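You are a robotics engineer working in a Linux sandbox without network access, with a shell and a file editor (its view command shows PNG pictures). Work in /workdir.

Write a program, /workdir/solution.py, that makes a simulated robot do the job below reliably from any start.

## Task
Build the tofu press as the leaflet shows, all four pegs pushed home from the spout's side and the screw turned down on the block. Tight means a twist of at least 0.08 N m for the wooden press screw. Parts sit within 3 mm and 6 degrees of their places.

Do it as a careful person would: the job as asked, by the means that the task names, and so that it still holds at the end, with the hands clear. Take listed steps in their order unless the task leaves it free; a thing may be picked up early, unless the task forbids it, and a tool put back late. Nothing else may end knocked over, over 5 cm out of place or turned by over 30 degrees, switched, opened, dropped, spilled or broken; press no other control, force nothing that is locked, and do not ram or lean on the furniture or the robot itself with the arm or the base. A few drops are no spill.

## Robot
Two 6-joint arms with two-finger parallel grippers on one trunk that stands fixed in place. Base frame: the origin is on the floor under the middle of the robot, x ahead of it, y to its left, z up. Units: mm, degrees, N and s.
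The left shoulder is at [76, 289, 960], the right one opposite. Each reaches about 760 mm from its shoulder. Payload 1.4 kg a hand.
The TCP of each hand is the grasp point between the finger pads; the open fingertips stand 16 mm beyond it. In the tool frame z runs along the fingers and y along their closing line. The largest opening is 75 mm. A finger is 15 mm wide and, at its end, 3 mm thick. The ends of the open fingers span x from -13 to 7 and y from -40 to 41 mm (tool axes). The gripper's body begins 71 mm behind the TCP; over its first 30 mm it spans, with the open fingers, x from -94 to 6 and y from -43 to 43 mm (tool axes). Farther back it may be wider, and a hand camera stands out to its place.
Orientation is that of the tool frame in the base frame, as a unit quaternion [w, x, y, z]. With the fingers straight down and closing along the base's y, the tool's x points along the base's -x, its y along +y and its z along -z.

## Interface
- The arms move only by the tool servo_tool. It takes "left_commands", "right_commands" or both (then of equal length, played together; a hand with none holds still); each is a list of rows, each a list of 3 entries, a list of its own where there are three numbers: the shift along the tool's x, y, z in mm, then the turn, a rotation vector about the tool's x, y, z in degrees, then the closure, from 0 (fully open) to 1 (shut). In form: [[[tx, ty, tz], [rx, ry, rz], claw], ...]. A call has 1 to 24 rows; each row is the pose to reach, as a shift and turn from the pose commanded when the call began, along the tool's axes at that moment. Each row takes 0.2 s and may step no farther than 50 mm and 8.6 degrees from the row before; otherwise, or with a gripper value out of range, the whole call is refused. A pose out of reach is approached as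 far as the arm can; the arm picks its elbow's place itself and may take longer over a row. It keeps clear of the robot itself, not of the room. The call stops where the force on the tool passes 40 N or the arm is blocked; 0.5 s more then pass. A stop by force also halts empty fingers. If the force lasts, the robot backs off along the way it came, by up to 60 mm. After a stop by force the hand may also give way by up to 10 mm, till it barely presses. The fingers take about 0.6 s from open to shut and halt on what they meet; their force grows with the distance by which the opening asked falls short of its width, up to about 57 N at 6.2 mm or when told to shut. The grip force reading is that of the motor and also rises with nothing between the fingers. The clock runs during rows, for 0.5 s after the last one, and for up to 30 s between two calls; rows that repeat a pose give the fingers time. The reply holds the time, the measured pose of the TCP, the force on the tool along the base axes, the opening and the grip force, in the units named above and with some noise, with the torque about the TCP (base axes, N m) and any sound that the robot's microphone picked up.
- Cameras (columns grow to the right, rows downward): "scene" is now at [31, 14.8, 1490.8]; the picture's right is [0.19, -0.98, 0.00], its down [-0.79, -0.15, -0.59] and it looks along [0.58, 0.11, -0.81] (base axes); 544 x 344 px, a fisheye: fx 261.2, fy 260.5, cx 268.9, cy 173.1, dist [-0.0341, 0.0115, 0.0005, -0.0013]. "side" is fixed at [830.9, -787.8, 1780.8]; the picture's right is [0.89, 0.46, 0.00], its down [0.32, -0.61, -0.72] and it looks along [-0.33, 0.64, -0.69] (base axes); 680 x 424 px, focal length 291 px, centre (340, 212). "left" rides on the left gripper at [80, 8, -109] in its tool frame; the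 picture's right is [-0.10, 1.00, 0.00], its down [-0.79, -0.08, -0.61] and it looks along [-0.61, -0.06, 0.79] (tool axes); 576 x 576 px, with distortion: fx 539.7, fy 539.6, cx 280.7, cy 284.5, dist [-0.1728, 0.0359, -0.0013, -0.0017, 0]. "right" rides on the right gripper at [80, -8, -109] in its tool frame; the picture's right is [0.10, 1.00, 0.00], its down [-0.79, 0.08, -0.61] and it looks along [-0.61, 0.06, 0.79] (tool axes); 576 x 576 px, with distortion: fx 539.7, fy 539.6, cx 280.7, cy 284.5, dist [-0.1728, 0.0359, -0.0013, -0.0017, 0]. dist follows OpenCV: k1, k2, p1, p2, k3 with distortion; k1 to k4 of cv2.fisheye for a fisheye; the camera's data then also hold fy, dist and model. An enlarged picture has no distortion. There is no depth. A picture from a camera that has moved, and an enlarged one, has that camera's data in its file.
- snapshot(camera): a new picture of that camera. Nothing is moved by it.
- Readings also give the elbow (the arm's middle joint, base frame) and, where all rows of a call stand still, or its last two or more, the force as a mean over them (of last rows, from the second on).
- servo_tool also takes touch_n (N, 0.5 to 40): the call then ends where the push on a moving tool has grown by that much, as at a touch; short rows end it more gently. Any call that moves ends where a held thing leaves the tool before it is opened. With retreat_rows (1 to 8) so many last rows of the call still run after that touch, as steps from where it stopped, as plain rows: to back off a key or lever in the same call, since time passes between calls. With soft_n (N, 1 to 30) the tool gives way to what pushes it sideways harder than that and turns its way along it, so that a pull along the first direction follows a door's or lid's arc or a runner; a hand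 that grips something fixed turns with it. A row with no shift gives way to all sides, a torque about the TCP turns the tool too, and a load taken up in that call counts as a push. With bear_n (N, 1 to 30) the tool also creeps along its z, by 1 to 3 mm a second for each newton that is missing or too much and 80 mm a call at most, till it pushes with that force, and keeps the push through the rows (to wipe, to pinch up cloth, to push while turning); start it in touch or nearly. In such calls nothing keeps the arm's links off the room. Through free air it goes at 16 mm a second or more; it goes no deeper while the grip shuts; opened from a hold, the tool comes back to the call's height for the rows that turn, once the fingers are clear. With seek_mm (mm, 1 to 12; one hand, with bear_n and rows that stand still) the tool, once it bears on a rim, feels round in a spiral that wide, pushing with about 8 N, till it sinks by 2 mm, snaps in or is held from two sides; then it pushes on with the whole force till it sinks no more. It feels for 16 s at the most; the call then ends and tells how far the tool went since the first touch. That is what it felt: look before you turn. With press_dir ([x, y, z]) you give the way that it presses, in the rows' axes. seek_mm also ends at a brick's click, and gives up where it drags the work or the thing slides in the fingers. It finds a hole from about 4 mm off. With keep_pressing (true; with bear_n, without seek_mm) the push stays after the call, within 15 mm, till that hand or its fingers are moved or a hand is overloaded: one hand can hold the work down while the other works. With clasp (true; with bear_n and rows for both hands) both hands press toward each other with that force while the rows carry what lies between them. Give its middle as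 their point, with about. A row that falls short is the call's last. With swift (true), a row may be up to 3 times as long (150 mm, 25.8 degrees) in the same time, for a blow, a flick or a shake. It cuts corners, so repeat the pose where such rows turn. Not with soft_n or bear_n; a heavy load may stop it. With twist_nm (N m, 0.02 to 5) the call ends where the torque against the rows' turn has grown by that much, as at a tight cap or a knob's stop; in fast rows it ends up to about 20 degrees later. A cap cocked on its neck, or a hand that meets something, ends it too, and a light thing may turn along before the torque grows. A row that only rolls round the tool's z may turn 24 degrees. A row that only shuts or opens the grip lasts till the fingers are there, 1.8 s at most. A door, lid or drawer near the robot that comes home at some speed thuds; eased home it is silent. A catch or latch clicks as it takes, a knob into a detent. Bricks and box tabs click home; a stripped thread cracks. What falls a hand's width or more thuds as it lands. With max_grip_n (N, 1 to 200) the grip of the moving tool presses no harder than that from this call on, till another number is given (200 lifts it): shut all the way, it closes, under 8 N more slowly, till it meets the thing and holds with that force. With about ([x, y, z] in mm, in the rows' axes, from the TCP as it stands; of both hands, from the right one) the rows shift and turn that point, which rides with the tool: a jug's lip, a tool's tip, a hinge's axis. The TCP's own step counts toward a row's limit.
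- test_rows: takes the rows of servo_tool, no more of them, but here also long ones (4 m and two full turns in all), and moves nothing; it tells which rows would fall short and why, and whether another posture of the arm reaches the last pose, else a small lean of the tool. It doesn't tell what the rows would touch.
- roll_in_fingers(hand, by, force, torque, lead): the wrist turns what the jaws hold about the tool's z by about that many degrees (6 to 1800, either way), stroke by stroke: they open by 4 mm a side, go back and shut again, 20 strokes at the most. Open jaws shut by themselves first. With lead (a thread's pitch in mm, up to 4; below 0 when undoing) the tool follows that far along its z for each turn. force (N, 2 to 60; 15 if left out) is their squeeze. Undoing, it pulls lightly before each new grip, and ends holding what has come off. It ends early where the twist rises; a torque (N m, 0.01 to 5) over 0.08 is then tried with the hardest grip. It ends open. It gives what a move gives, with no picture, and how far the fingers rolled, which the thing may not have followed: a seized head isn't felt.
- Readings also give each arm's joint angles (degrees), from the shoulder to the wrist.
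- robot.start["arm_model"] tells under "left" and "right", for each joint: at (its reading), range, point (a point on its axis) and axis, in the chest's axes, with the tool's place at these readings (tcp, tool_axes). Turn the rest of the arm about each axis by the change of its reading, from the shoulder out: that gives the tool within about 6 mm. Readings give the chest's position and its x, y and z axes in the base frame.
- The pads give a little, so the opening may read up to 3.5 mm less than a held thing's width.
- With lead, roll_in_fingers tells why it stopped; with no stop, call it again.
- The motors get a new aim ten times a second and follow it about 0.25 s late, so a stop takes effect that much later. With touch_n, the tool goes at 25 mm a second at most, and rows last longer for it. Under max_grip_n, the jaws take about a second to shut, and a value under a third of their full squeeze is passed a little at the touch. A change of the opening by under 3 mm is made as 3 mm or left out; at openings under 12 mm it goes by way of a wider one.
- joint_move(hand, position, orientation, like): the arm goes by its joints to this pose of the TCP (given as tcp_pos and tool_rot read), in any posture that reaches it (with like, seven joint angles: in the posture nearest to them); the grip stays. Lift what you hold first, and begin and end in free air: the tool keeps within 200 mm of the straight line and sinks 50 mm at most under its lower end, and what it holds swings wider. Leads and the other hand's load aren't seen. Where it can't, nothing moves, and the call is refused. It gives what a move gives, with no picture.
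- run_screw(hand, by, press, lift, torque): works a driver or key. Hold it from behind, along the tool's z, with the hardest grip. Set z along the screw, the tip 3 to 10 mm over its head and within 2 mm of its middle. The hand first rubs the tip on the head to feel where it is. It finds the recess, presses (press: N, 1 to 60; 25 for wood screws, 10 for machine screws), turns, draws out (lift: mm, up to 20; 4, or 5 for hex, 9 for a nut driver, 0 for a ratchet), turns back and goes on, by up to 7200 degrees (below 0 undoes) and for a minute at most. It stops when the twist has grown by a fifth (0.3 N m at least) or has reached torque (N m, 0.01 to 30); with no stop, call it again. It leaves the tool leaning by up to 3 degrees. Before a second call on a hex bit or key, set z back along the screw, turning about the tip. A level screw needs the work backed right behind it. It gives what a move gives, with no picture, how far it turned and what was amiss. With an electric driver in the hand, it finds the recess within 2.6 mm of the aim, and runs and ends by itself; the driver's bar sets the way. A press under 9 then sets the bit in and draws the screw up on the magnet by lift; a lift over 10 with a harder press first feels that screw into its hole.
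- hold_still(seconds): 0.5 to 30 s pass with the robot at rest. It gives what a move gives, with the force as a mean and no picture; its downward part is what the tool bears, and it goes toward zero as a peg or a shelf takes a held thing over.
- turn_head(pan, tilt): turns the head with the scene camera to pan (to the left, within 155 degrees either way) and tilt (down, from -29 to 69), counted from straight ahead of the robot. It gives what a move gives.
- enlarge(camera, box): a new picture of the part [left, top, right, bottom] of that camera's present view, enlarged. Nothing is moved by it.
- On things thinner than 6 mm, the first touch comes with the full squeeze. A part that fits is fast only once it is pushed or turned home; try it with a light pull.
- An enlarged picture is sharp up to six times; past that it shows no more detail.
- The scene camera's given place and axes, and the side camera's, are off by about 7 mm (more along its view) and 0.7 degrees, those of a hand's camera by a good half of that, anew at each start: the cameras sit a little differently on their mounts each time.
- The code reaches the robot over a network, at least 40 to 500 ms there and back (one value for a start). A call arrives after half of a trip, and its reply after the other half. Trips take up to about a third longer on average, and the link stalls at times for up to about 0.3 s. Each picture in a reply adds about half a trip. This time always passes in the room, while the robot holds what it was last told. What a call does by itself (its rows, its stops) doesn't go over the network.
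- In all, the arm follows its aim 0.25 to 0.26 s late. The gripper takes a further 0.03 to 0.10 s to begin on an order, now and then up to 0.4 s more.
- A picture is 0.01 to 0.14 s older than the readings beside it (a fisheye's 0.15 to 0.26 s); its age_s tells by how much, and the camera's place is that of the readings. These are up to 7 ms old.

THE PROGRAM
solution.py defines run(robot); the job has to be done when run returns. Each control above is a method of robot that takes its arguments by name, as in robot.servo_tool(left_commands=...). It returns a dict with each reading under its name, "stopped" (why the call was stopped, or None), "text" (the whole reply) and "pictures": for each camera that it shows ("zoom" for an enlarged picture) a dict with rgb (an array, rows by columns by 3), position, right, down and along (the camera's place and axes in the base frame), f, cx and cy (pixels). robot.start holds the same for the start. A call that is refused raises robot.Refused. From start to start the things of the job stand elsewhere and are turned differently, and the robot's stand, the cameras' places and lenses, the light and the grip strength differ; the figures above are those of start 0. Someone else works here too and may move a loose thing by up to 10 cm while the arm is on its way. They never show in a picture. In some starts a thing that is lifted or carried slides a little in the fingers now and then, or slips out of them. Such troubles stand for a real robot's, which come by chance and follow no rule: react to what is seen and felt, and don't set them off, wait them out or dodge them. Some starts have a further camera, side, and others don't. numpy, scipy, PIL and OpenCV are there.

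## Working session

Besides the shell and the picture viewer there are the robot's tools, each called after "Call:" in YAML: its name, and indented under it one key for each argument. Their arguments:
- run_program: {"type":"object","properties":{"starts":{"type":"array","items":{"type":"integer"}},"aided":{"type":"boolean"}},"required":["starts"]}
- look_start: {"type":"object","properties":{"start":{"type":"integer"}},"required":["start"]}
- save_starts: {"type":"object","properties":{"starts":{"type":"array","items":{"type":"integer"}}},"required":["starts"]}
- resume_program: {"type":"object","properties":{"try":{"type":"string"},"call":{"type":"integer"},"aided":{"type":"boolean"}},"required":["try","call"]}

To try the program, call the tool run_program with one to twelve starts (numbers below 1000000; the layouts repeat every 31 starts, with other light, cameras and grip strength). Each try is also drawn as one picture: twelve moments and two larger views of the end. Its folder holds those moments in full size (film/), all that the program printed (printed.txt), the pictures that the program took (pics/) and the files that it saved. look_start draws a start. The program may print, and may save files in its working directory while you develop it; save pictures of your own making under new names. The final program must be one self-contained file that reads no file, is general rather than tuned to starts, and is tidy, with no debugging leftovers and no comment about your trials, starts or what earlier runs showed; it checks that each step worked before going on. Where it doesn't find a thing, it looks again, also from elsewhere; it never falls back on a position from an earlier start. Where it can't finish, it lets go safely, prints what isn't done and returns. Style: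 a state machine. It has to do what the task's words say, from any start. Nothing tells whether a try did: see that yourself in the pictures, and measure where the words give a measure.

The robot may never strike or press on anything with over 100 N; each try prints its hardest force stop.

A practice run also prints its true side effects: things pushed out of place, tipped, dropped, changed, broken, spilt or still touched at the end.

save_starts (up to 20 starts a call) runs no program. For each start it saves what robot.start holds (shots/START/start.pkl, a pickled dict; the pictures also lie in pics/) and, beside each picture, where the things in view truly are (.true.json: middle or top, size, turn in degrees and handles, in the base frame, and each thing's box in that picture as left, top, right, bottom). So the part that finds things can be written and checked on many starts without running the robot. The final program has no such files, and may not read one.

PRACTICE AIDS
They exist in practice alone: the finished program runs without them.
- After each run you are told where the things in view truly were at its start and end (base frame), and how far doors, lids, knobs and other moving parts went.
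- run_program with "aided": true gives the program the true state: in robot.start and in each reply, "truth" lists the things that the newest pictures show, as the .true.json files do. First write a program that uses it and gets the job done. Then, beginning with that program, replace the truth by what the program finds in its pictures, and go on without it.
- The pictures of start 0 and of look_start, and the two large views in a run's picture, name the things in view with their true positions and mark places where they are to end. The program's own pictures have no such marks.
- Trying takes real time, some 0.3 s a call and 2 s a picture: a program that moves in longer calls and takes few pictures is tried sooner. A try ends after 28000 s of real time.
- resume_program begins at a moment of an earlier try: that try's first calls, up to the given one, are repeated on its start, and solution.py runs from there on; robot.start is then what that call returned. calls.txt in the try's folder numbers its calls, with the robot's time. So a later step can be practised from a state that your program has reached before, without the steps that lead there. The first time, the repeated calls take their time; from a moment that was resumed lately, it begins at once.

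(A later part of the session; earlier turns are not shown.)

```bash
cd /workdir; wc -l src/*; cat src/10_geometry.py src/20_parts.py
```

```text
   239 src/10_geometry.py
   176 src/20_parts.py
   359 src/30_belief.py
   279 src/40_arm.py
   186 src/50_survey.py
   261 src/55_world.py
   383 src/60_plan.py
   333 src/70_skills.py
   188 src/80_machine.py
    22 src/e1.py
    48 src/e2.py
    68 src/e3.py
    36 src/e4.py
    38 src/e5.py
    39 src/e6.py
    21 src/e7.py
    25 src/x_base.py
   136 src/x_dev.py
    31 src/x_kin.py
    12 src/x_log.py
    21 src/x_y.py
  2901 total
import collections
import functools
import itertools

import cv2
import numpy as np
from scipy.spatial.transform import Rotation

cv2.setNumThreads(1)
EYE = np.eye(3)
EX, EY, EZ = EYE


# ---------------------------------------------------------------- rigid motions

def vec(*values):
    return np.array(values, float)


def unit(v):
    return v / np.maximum(np.linalg.norm(v, axis=-1, keepdims=True), 1e-9)


def turn(v):
    """Rotation matrix of a rotation vector in degrees."""
    return cv2.Rodrigues(np.radians(np.asarray(v, float)))[0]


def turn_of(R):
    """Rotation vector, in degrees, of a rotation matrix."""
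    return np.degrees(Rotation.from_matrix(R[..., :3, :3]).as_rotvec())


def frame(p=(0, 0, 0), R=EYE):
    T = np.eye(4)
    T[:3, :3], T[:3, 3] = R, p
    return T


def inverse(T):
    return frame(-T[:3, :3].T @ T[:3, 3], T[:3, :3].T)


def carry(T, points):
    return points @ T[:3, :3].T + T[:3, 3]


def shifted(T, v):
    return frame(T[:3, 3] + v, T[:3, :3])


def turned(T, v, pivot=None):
    pivot = T[:3, 3] if pivot is None else pivot
    R = turn(v)
    return frame(pivot + R @ (T[:3, 3] - pivot), R @ T[:3, :3])


def gap(a, b):
    """Shift and turn that lead from pose a to pose b."""
    return b[:3, 3] - a[:3, 3], turn_of(b[:3, :3] @ a[:3, :3].T)


def between(a, b, share):
    shift, rot = gap(a, b)
    return shifted(turned(a, rot * share), shift * share)


def skew(v):
    return np.array([[0, -v[2], v[1]], [v[2], 0, -v[0]], [-v[1], v[0], 0.0]])


def heading(v):
    return np.degrees(np.arctan2(v[1], v[0]))


def length(v):
    return float(np.linalg.norm(v))


# ---------------------------------------------------------------- shapes

def box(x, y, z):
    """Corners of a box; a single number stands for a span about zero."""
    return np.array([(-s, s) if np.isscalar(s) else sorted(s) for s in (x, y, z)], float).T


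class Shape:
    """Boxes less cut-out boxes, with round rods and the rims of drilled holes.

    A rod is (axis, start point, length, radius at the start, radius at the end);
    a rim is (axis, centre, radius, sign of the face's normal).
    """
    STEP = 1.5

    def __init__(self, tint, add=(), cut=(), rods=(), rims=(), rounding=0.0):
        self.tint, self.rods, self.rounding = tint, rods, rounding
        self.boxes = np.zeros((0, 2, 3))
        rows = self._carve(np.array(add), np.array(cut).reshape(-1, 2, 3)) if add else []
        for axis, centre, radius, sign in rims:
            rows.append(self._circle(axis, centre, radius, sign, -1))
        self.hull = list(self.boxes)
        for axis, start, size, r0, r1 in rods:
            end = start + EYE[axis] * size
            for point, radius, sign in ((start, r0, -1), (end, r1, 1)):
                if not any(a == axis and length(s + EYE[a] * n * (sign < 0) - point) < 0.1
                           and abs((q1 if sign < 0 else q0) - radius) < 0.1 for a, s, n, q0, q1 in rods):
                    rows.append(self._circle(axis, point, radius, sign, 1))
            side = (1 - EYE[axis]) * max(r0, r1)
            self.hull.append(np.array([start - side, end + side]))
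        self.hull = np.array(self.hull)
        self.lo, self.hi = self.hull[:, 0].min(0), self.hull[:, 1].max(0)
        self.corners = np.array(list(itertools.product(*zip(self.lo, self.hi))))
        self.edges = np.vstack(rows)

    @staticmethod
    def _rows(points, tangent, first, second, convex):
        """Edge samples: point, tangent, both faces' normals, convexity, running number."""
        rows = np.zeros((len(points), 14))
        rows[:, 0:3], rows[:, 3:6], rows[:, 6:9], rows[:, 9:12] = points, tangent, first, second
        rows[:, 12], rows[:, 13] = convex, np.arange(len(points))
        return rows

    def _circle(self, axis, centre, radius, sign, outward):
        angle = np.linspace(0, 2 * np.pi, int(2 * np.pi * radius / self.STEP), endpoint=False)[:, None]
        radial = np.cos(angle) * EYE[(axis + 1) % 3] + np.sin(angle) * EYE[(axis + 2) % 3]
        return self._rows(centre + radius * radial, np.cross(EYE[axis], radial), sign * EYE[axis], outward * radial, 1)

    def _carve(self, add, cut):
        grid = [np.unique(np.concatenate([add[:, :, a].ravel(), cut[:, :, a].ravel()])) for a in range(3)]
        middles = np.stack(np.meshgrid(*[(g[1:] + g[:-1]) / 2 for g in grid], indexing="ij"), -1)[..., None, :]
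        full = (((middles > add[:, 0]) & (middles < add[:, 1])).all(-1).any(-1)
                & ~((middles > cut[:, 0]) & (middles < cut[:, 1])).all(-1).any(-1))
        todo, boxes = full.copy(), []
        while todo.any():
            lo = np.argwhere(todo)[0]
            hi = lo + 1
            for a in (1, 0, 2):
                for end, step in ((hi, 1), (lo, -1)):
                    while 0 <= end[a] + step <= full.shape[a]:
                        end[a] += step
                        if not full[tuple(map(slice, lo, hi))].all():
                            end[a] -= step
                            break
            todo[tuple(map(slice, lo, hi))] = False
            boxes.append([[grid[a][end[a]] for a in range(3)] for end in (lo, hi)])
        self.boxes = np.array(boxes)
        rows, padded = [], np.pad(full, 1)
        for a in range(3):
            b, c = (a + 1) % 3, (a + 2) % 3
            cells = padded.transpose(a, b, c)[1:-1]
            for j, k in itertools.product(range(len(grid[b])), range(len(grid[c]))):
                around = cells[:, j:j + 2, k:k + 2].reshape(-1, 4)
                for code, run in itertools.groupby(range(len(around)), lambda i: tuple(around[i])):
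                    run = list(run)
                    if sum(code) not in (1, 3):
                        continue
                    convex = sum(code) == 1
                    odd, sign = code.index(convex), -1 if convex else 1
                    along = np.arange(grid[a][run[0]] + 1 + self.rounding,
                                      grid[a][run[-1] + 1] - 0.99 - self.rounding, self.STEP)
                    points = along[:, None] * EYE[a] + grid[b][j] * EYE[b] + grid[c][k] * EYE[c]
                    rows.append(self._rows(points, EYE[a], sign * (odd // 2 * 2 - 1) * EYE[b],
                                           sign * (odd % 2 * 2 - 1) * EYE[c], convex))
        return rows

    def outline(self, eye):
        """Edge samples that face an eye given in the shape's frame; column 12 then marks outline edges."""
        rows = self.edges
        sight = unit(eye - rows[:, :3])
        first, second = (sight * rows[:, 6:9]).sum(1), (sight * rows[:, 9:12]).sum(1)
        convex = rows[:, 12] > 0
        crease = np.minimum(first, second) > 0.06
        keep = np.where(convex, np.maximum(first, second) > 0.06, crease)
        if self.rounding:
            keep &= ~crease
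        rows = rows[keep]
        rows[:, 12] = ~crease[keep]
        if self.rounding:
            soft = np.flatnonzero((np.abs(rows[:, 3:6]).max(1) == 1) & (np.abs(rows[:, :2]).max(1) >= self.boxes[0, 1, 0]))
            corner, normal = rows[soft, 6:9] + rows[soft, 9:12], unit(np.cross(rows[soft, 3:6], eye - rows[soft, :3]))
            normal *= np.sign((normal * corner).sum(1, keepdims=True))
            rows[soft, :3] += self.rounding * (normal - corner)
            rows[soft, 6:9] = rows[soft, 9:12] = self.rounding * normal
        parts = [rows]
        for axis, start, size, r0, r1 in self.rods:
            away = (eye - start) * (1 - EYE[axis])
            if length(away) < 1.5 * max(r0, r1):
                continue
            share = np.arange(0.75, size, self.STEP)[:, None] / size
            cosine = (r0 + r1) / 2 / length(away)
            for sign in (-1, 1):
                normal = unit(away) * cosine + sign * np.sqrt(1 - cosine ** 2) * np.cross(EYE[axis], unit(away))
                points = start + share * size * EYE[axis] + (r0 + share * (r1 - r0)) * normal
                parts.append(self._rows(points, unit(size * EYE[axis] + (r1 - r0) * normal), normal, normal, 1))
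        return np.vstack(parts)

    def hides(self, eye, points):
        """Which of the points this shape hides from the eye, all in the shape's frame."""
        rays = (points - eye).astype(np.float32)
        rays[np.abs(rays) < 1e-6] = 1e-6
        hidden = np.zeros(len(points), bool)
        near = np.flatnonzero(pierced(np.array([[self.lo, self.hi]]) - eye, rays))
        rays = rays[near]
        if len(self.boxes):
            hidden[near] = pierced(self.boxes - eye, rays)
        for axis, start, size, r0, r1 in self.rods:
            flat, offset = rays * (1 - EYE[axis]), (eye - start) * (1 - EYE[axis])
            a, b = (flat * flat).sum(1), flat @ offset
            root = b * b - a * (offset @ offset - (min(r0, r1) - 0.2) ** 2)
            spread = np.sqrt(np.maximum(root, 0))
            ends = (start[axis] + vec(0, size)[:, None] - eye[axis]) / rays[:, axis]
            enter, leave = np.maximum((-b - spread) / a, ends.min(0)), np.minimum((-b + spread) / a, ends.max(0))
            hidden[near] |= (root > 0) & (enter < leave) & (enter < 1) & (leave > 0)
        return hidden

    def distance(self, points):
        """Distance of points from the shape's solid, below zero inside."""
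        best = np.full(len(points), np.inf)
        for lo, hi in self.boxes:
            best = np.minimum(best, outside(np.maximum(lo - points, points - hi)))
        for axis, start, size, r0, r1 in self.rods:
            offset = points - start
            radial = np.linalg.norm(offset * (1 - EYE[axis]), axis=1) - max(r0, r1)
            best = np.minimum(best, outside(np.c_[radial, np.maximum(-offset[:, axis], offset[:, axis] - size)]))
        return best


def outside(excess):
    return np.sqrt((np.maximum(excess, 0) ** 2).sum(1)) + np.minimum(excess.max(1), 0)


def pierced(boxes, rays):
    """Which rays from the origin meet one of the boxes before their end."""
    enter, leave = np.float32(0), np.float32(1)
    for a in range(3):
        slope = 1 / rays[:, a, None]
        t0, t1 = slope * boxes[:, 0, a].astype(np.float32), slope * boxes[:, 1, a].astype(np.float32)
        enter, leave = np.maximum(enter, np.minimum(t0, t1)), np.minimum(leave, np.maximum(t0, t1))
    return (enter < leave).any(1)


# ---------------------------------------------------------------- the kit
# Each part's frame has z up as it sits in the finished press, x away from the spout
# and y along the base. A peg's x runs from its head to its tip.

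BOTH = (-1, 1)
GROOVE_X, SLOT_Y, SOCKET_Y = 46.0, 71.0, 125.0
BASE_WEIGHT, FEET, PITCH, PEG_DROOP = 11.0, 3.0, 2.0, 5.0
CAMERA = vec(80, 0, -109)

BASE = Shape(
    "honey",
    add=[box(85, 155, (0, 26)), box((-108, -85), 13, (6, 19))]
    + [box(20.7, (s * 100.3, s * 149.7), (26, 59)) for s in BOTH],
    cut=[box((s * 39.3, s * 52.7), 95.7, (18, 26)) for s in BOTH]
    + [box(10.7, (s * 107.3, s * 142.7), (18, 59)) for s in BOTH] + [box((-108, 30), 6, (12, 26))],
    rims=[(0, vec(-20.7, s * SOCKET_Y, 43), 4.6, -1) for s in BOTH])
LONG_BOARD = Shape(
    "pale", add=[box(6, 95, (0, 68))], cut=[box(6, (s * 64.3, s * 77.7), (37, 68)) for s in BOTH],
    rims=[(0, vec(6 * s, y, z), 1.7, s) for s in BOTH for y in (-45, -15, 15, 45) for z in (26.3, 46.3)])
END_BOARD = Shape(
    "pale", add=[box(70, 6, (0, 60))], cut=[box((s * 39.3, s * 52.7), 6, (0, 30)) for s in BOTH],
    rims=[(1, vec(x, 6 * s, z), 1.7, s) for s in BOTH for x in (-20, 0, 20) for z in (18.2, 38.2)])
GRATE = Shape("brown", add=[box(39, 64, (0, 16))], cut=[box((s * 7, s * 27), 50, (0, 16)) for s in BOTH])
LID = Shape("pale", add=[box(39, 64, (0, 12)), box(10, 45, (12, 50))],
            rods=[(2, vec(0, 0, 50), 6, 5, 5), (2, vec(0, 0, 56), 3, 5, 3.5)])
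BLOCK = Shape("red", rods=[(2, vec(0, 0, 0), 26, 22.6, 22.6)])
UPRIGHT = Shape("brown", add=[box(10, 17, (0, 109)), box(10, 11, (109, 158))],
                rims=[(0, vec(10 * s, 0, z), 4.7, s) for s in BOTH for z in (25, 136)])
BEAM = Shape("brown", add=[box(21, 150, (0, 22))], cut=[box(10.7, (s * 113.3, s * 136.7), (0, 22)) for s in BOTH],
             rims=[(2, vec(0, 0, 11 + 11 * s), 9.4, s) for s in BOTH])
PEG = Shape("red", rods=[(0, vec(0.5, 0, 0), 19.5, 8.6, 8.6), (0, vec(20, 0, 0), 44, 4.1, 4.1),
                         (0, vec(64, 0, 0), 6, 4.1, 2.7)])
SCREW = Shape("red", add=[box(9, 29, (44, 64))], rounding=3.0,
              rods=[(2, vec(0, 0, 0), 4, 6, 8), (2, vec(0, 0, 4), 40, 8, 8)])


def tray(half):
    return ([box(165, half, (0, 7))] + [box((s * 160.5, s * 165), half, (7, 10)) for s in BOTH]
            + [box(165, (s * (half - 4.5), s * half), (7, 10)) for s in BOTH])


RAIL = box((-98, -88), (-45, 119), (7, 11.1))
RACKS = [(x, 42.3 + s * 25) for x in (-30, 25) for s in BOTH] + [(x, s * 50 - 3) for x in (80, 135) for s in BOTH]
LEFT_TRAY = Shape(
    "green", add=tray(132.5) + [box((-125, -89), (-105.5, -69.5), (7, 26.3)), RAIL]
    + [box((x + s * 7.7, x + s * 15), (y - 9, y + 9), (7, 21)) for x, y in RACKS for s in BOTH],
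    rims=[(2, vec(-107, -87.4, 26.3), 9.8, 1)])
RIGHT_TRAY = Shape("green", add=tray(127.5))


def leaflet_room(wings):
    """The room that the leaflet may take up behind the base's first place; beside the base it begins farther back."""
    return Shape("paper", add=[box((front + 0.2 * z, 320), half, (z, z + 50))
                               for z in range(0, 300, 50) for front, half in ((108, 170), (max(wings, 108), 240))])


class Finger(Shape):
    """A wedge whose pad is the plane y = 0 and which thickens toward one side."""
    PROFILE = np.array([(-52, -92, 24.0), (-42, -69, 20.3), (-31, -49, 15.8), (-10, -27, 7.5), (3, -16, 5.2), (16, -5, 2.6)])
    OUTLINE = np.array([(6.95, 22.87, -48.05), (6.9, 15.34, -29.98), (6.78, 7.61, -11.28), (6.52, 4.52, 6.94),
                        (6.84, 2.6, 16.09), (6.19, 0.03, 15.93), (-4.15, 0.01, 15.92), (-16.35, 0.05, 2.72),
                        (-26.76, 0.72, -8.88), (-43.4, 1.86, -27.2)])

    def __init__(self, side):
        z, back, thick = self.PROFILE.T
        levels = np.linspace(z[0], z[-1], 13)
        add = [box((np.interp(a, z, back), 7), (0, side * np.interp(a, z, thick)), (a, b))
               for a, b in zip(levels, levels[1:])]
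        super().__init__("finger", add + [box((-94, 9), (0, side * 25), (-71, z[0]))])
        line, rows = self.OUTLINE * (1, side, 1), []
        for a, b in zip(line, line[1:]):
            share = np.arange(0.75, length(b - a), self.STEP)[:, None] / length(b - a)
            outward = unit(np.cross(a - CAMERA, b - a)) * side
            rows.append(self._rows(a + share * (b - a), unit(b - a), outward, outward, 1))
        self.edges = np.vstack(rows)

    def outline(self, eye):
        return self.edges.copy()


FINGERS = [Finger(side) for side in BOTH]
PALM = Shape("finger", add=[box((-94, 11), 60, (-110, -60))])
CUFF = Shape("finger", rods=[(2, vec(-44, 0, -250), 160, 34, 34)], add=[box((50, 105), 30, (-140, -90))])
LIMB = Shape("finger", rods=[(2, vec(0, 0, -35), 330, 42, 42)])


@functools.lru_cache(64)
def hand_balls(width):
    """Balls (centre and radius, in the tool's frame) that stand for a hand with this opening."""
    z, back, thick = Finger.PROFILE.T
    balls = []
    for level in (14.7, 10, 5, 0, -6, -13, -21, -30, -40):
        rear, radius = np.interp(level, z, back), np.interp(level, z, thick) / 2
        for x in np.linspace(rear + radius, 7 - radius, int((7 - rear) / (5 + radius)) + 2):
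            balls += [(x, s * (width / 2 + radius), level, radius) for s in BOTH]
    balls += [(x, s * (width / 2 + 11), -60, 15) for x in (-84, -62, -42, -22, -2) for s in BOTH]
    balls += [(x, y, -84, 18) for x in (-82, -56, -30, -5) for y in (-32, 0, 32)]
    balls += [(-44, 0, level, 40) for level in (-115, -150, -185, -220)]
    return np.array(balls + [(20, 0, -115, 26), (50, 0, -120, 28), (86, -12, -118, 30), (86, 12, -118, 30)])


class Kind:
    """A shape with its weight, the axes that may be up when it rests, its symmetry and the places to grip it.

    A pinch is (point, closing axis, width); the hand may come to it from any side that the part leaves free.
    """

    def __init__(self, name, shape, ups=(EZ,), spin=(2, 1), weight=0.0, pinches=(), depths=(0, 6, 11), yaws=range(0, 360, 10)):
        self.name, self.shape, self.weight, self.pinches, self.depths = name, shape, weight, pinches, depths
        self.centre = (shape.lo + shape.hi) / 2
        axis, count = spin
        self.turns = np.array([turned(np.eye(4), EYE[axis] * 360 * k / count, self.centre) for k in range(count)])
        self.attitudes = []
        for up, yaw in itertools.product(ups, yaws):
            R = turn(yaw * EZ) @ turn(90 * np.cross(up, EZ) + 180 * EX * (up[2] < 0))
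            twins = (R @ self.turns[:, :3, :3])[:, None]
            if not self.attitudes or np.abs(twins - self.attitudes).max((2, 3)).min() > 0.14 * (count > 2) + 1e-3:
                self.attitudes.append(R)
        self.balls = self._fill(shape)
        self.probes = shape.corners if count < 3 else self.centre + (shape.corners[[0, -1]] - self.centre) * EYE[axis]

    @staticmethod
    def _fill(shape):
        """Balls that stand for the part: large ones inside it, and points along its edges."""
        grid = np.stack(np.meshgrid(*[np.linspace(a + 4, b - 4, int((b - a) / 9) + 2) for a, b in zip(shape.lo, shape.hi)]), -1)
        inner = np.c_[grid.reshape(-1, 3), -shape.distance(grid.reshape(-1, 3))]
        inner, rim = inner[inner[:, 3] > 3], shape.edges[shape.edges[:, 13] % 7 == 0, :3]
        return np.vstack([inner[::len(inner) // 60 + 1], np.c_[rim, np.zeros(len(rim))]])

    def resting(self, R, spot):
        """The pose in which the part rests in this attitude with its middle over a spot."""
        low = ((self.shape.corners - self.centre) @ R[2]).min() - FEET * (self.shape is BASE)
        return frame(spot - low * EZ - R @ self.centre, R)

    def steady(self, R):
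        """Whether the part may be left in this attitude."""
        return self.name in ("long board", "end board", "upright", "beam") and R[2, 2] > -0.5 or R[2] @ self.attitudes[0][2] > 0.9

    def grips(self):
        """Tool poses in the part's frame, with the width and the drawback of each; a peg's head is not to hide its shank."""
        poses, widths, costs = [], [], []
        for point, axis, width in self.pinches:
            balls = hand_balls(width + 7)
            for sign, angle, depth in itertools.product(BOTH, range(0, 360, 10), self.depths):
                along = turn(EYE[axis] * angle)[:, (axis + 1) % 3]
                T = frame(point - depth * along, np.c_[np.cross(sign * EYE[axis], along), sign * EYE[axis], along])
                if all((self.shape.distance(carry(T, balls[:, :3] - back * EZ)) - balls[:, 3]).min() > 1 for back in (0, 12, 25)):
                    end_on = np.degrees(np.arccos(-unit(carry(T, CAMERA) - point)[0])) if self.shape is PEG else 90
                    poses.append(T)
                    widths.append(width)
                    costs.append(0.12 * depth + 0.015 * length(point - self.centre) + 5 * (width > 60)
                                 + 4 * max(1 - (end_on / 26) ** 2, 0))
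        return np.array(poses), np.array(widths), np.array(costs)


SQUARE = range(-24, 25, 3)
KINDS = [
    Kind("left tray", LEFT_TRAY, yaws=SQUARE),
    Kind("right tray", RIGHT_TRAY, yaws=SQUARE),
    Kind("base", BASE, pinches=[(vec(0, s * SOCKET_Y, 46), 1, 49.4) for s in BOTH], yaws=SQUARE),
    Kind("beam", BEAM, (EZ, EX), (2, 2), 1.7, [(vec(0, y, 12), 0, 42) for y in (0, 25)] + [(vec(0, 25, 11), 2, 22)]),
    Kind("grate", GRATE, (EZ,), (2, 2), 0.8, [(vec(0, y, 8), 0, 14) for y in (0, 14)] + [(vec(0, 57, 8), 1, 14)]),
    Kind("upright", UPRIGHT, (EX, EY, EZ), (2, 2), 0.6,
         [(vec(0, 0, z), 1, 34) for z in (60, 85)] + [(vec(0, 0, z), 0, 20) for z in (65, 95)]),
    Kind("lid", LID, (EZ,), (2, 2), 1.2, [(vec(0, y, 36), 0, 20) for y in (0, 20)]),
    Kind("long board", LONG_BOARD, (EZ, EX, -EZ), (2, 2), 0.9,
         [(vec(0, 86.35, 55), 1, 17.3), (vec(0, 0, 52), 0, 12), (vec(0, 35, 52), 0, 12), (vec(0, 0, 34), 2, 68)]),
    Kind("end board", END_BOARD, (EZ, EY, -EZ), (2, 2), 0.55,
         [(vec(x, 0, 46), 1, 12) for x in (0, 18)] + [(vec(61.35, 0, 12), 0, 17.3), (vec(0, 0, 30), 2, 60)]),
    Kind("screw", SCREW, (EX, EZ, -EZ), (2, 2), 0.2, [(vec(0, 0, 54), 1, 57), (vec(0, 0, 54), 0, 17)]),
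    Kind("block", BLOCK, (EZ,), (2, 18), 0.3, [(vec(0, 0, 14), 0, 45.2)]),
    Kind("peg", PEG, (EZ, EX), (0, 24), 0.05, [(vec(11, 0, 0), 1, 16)], (11, 13.5))]
KIND = {kind.name: kind for kind in KINDS}
```

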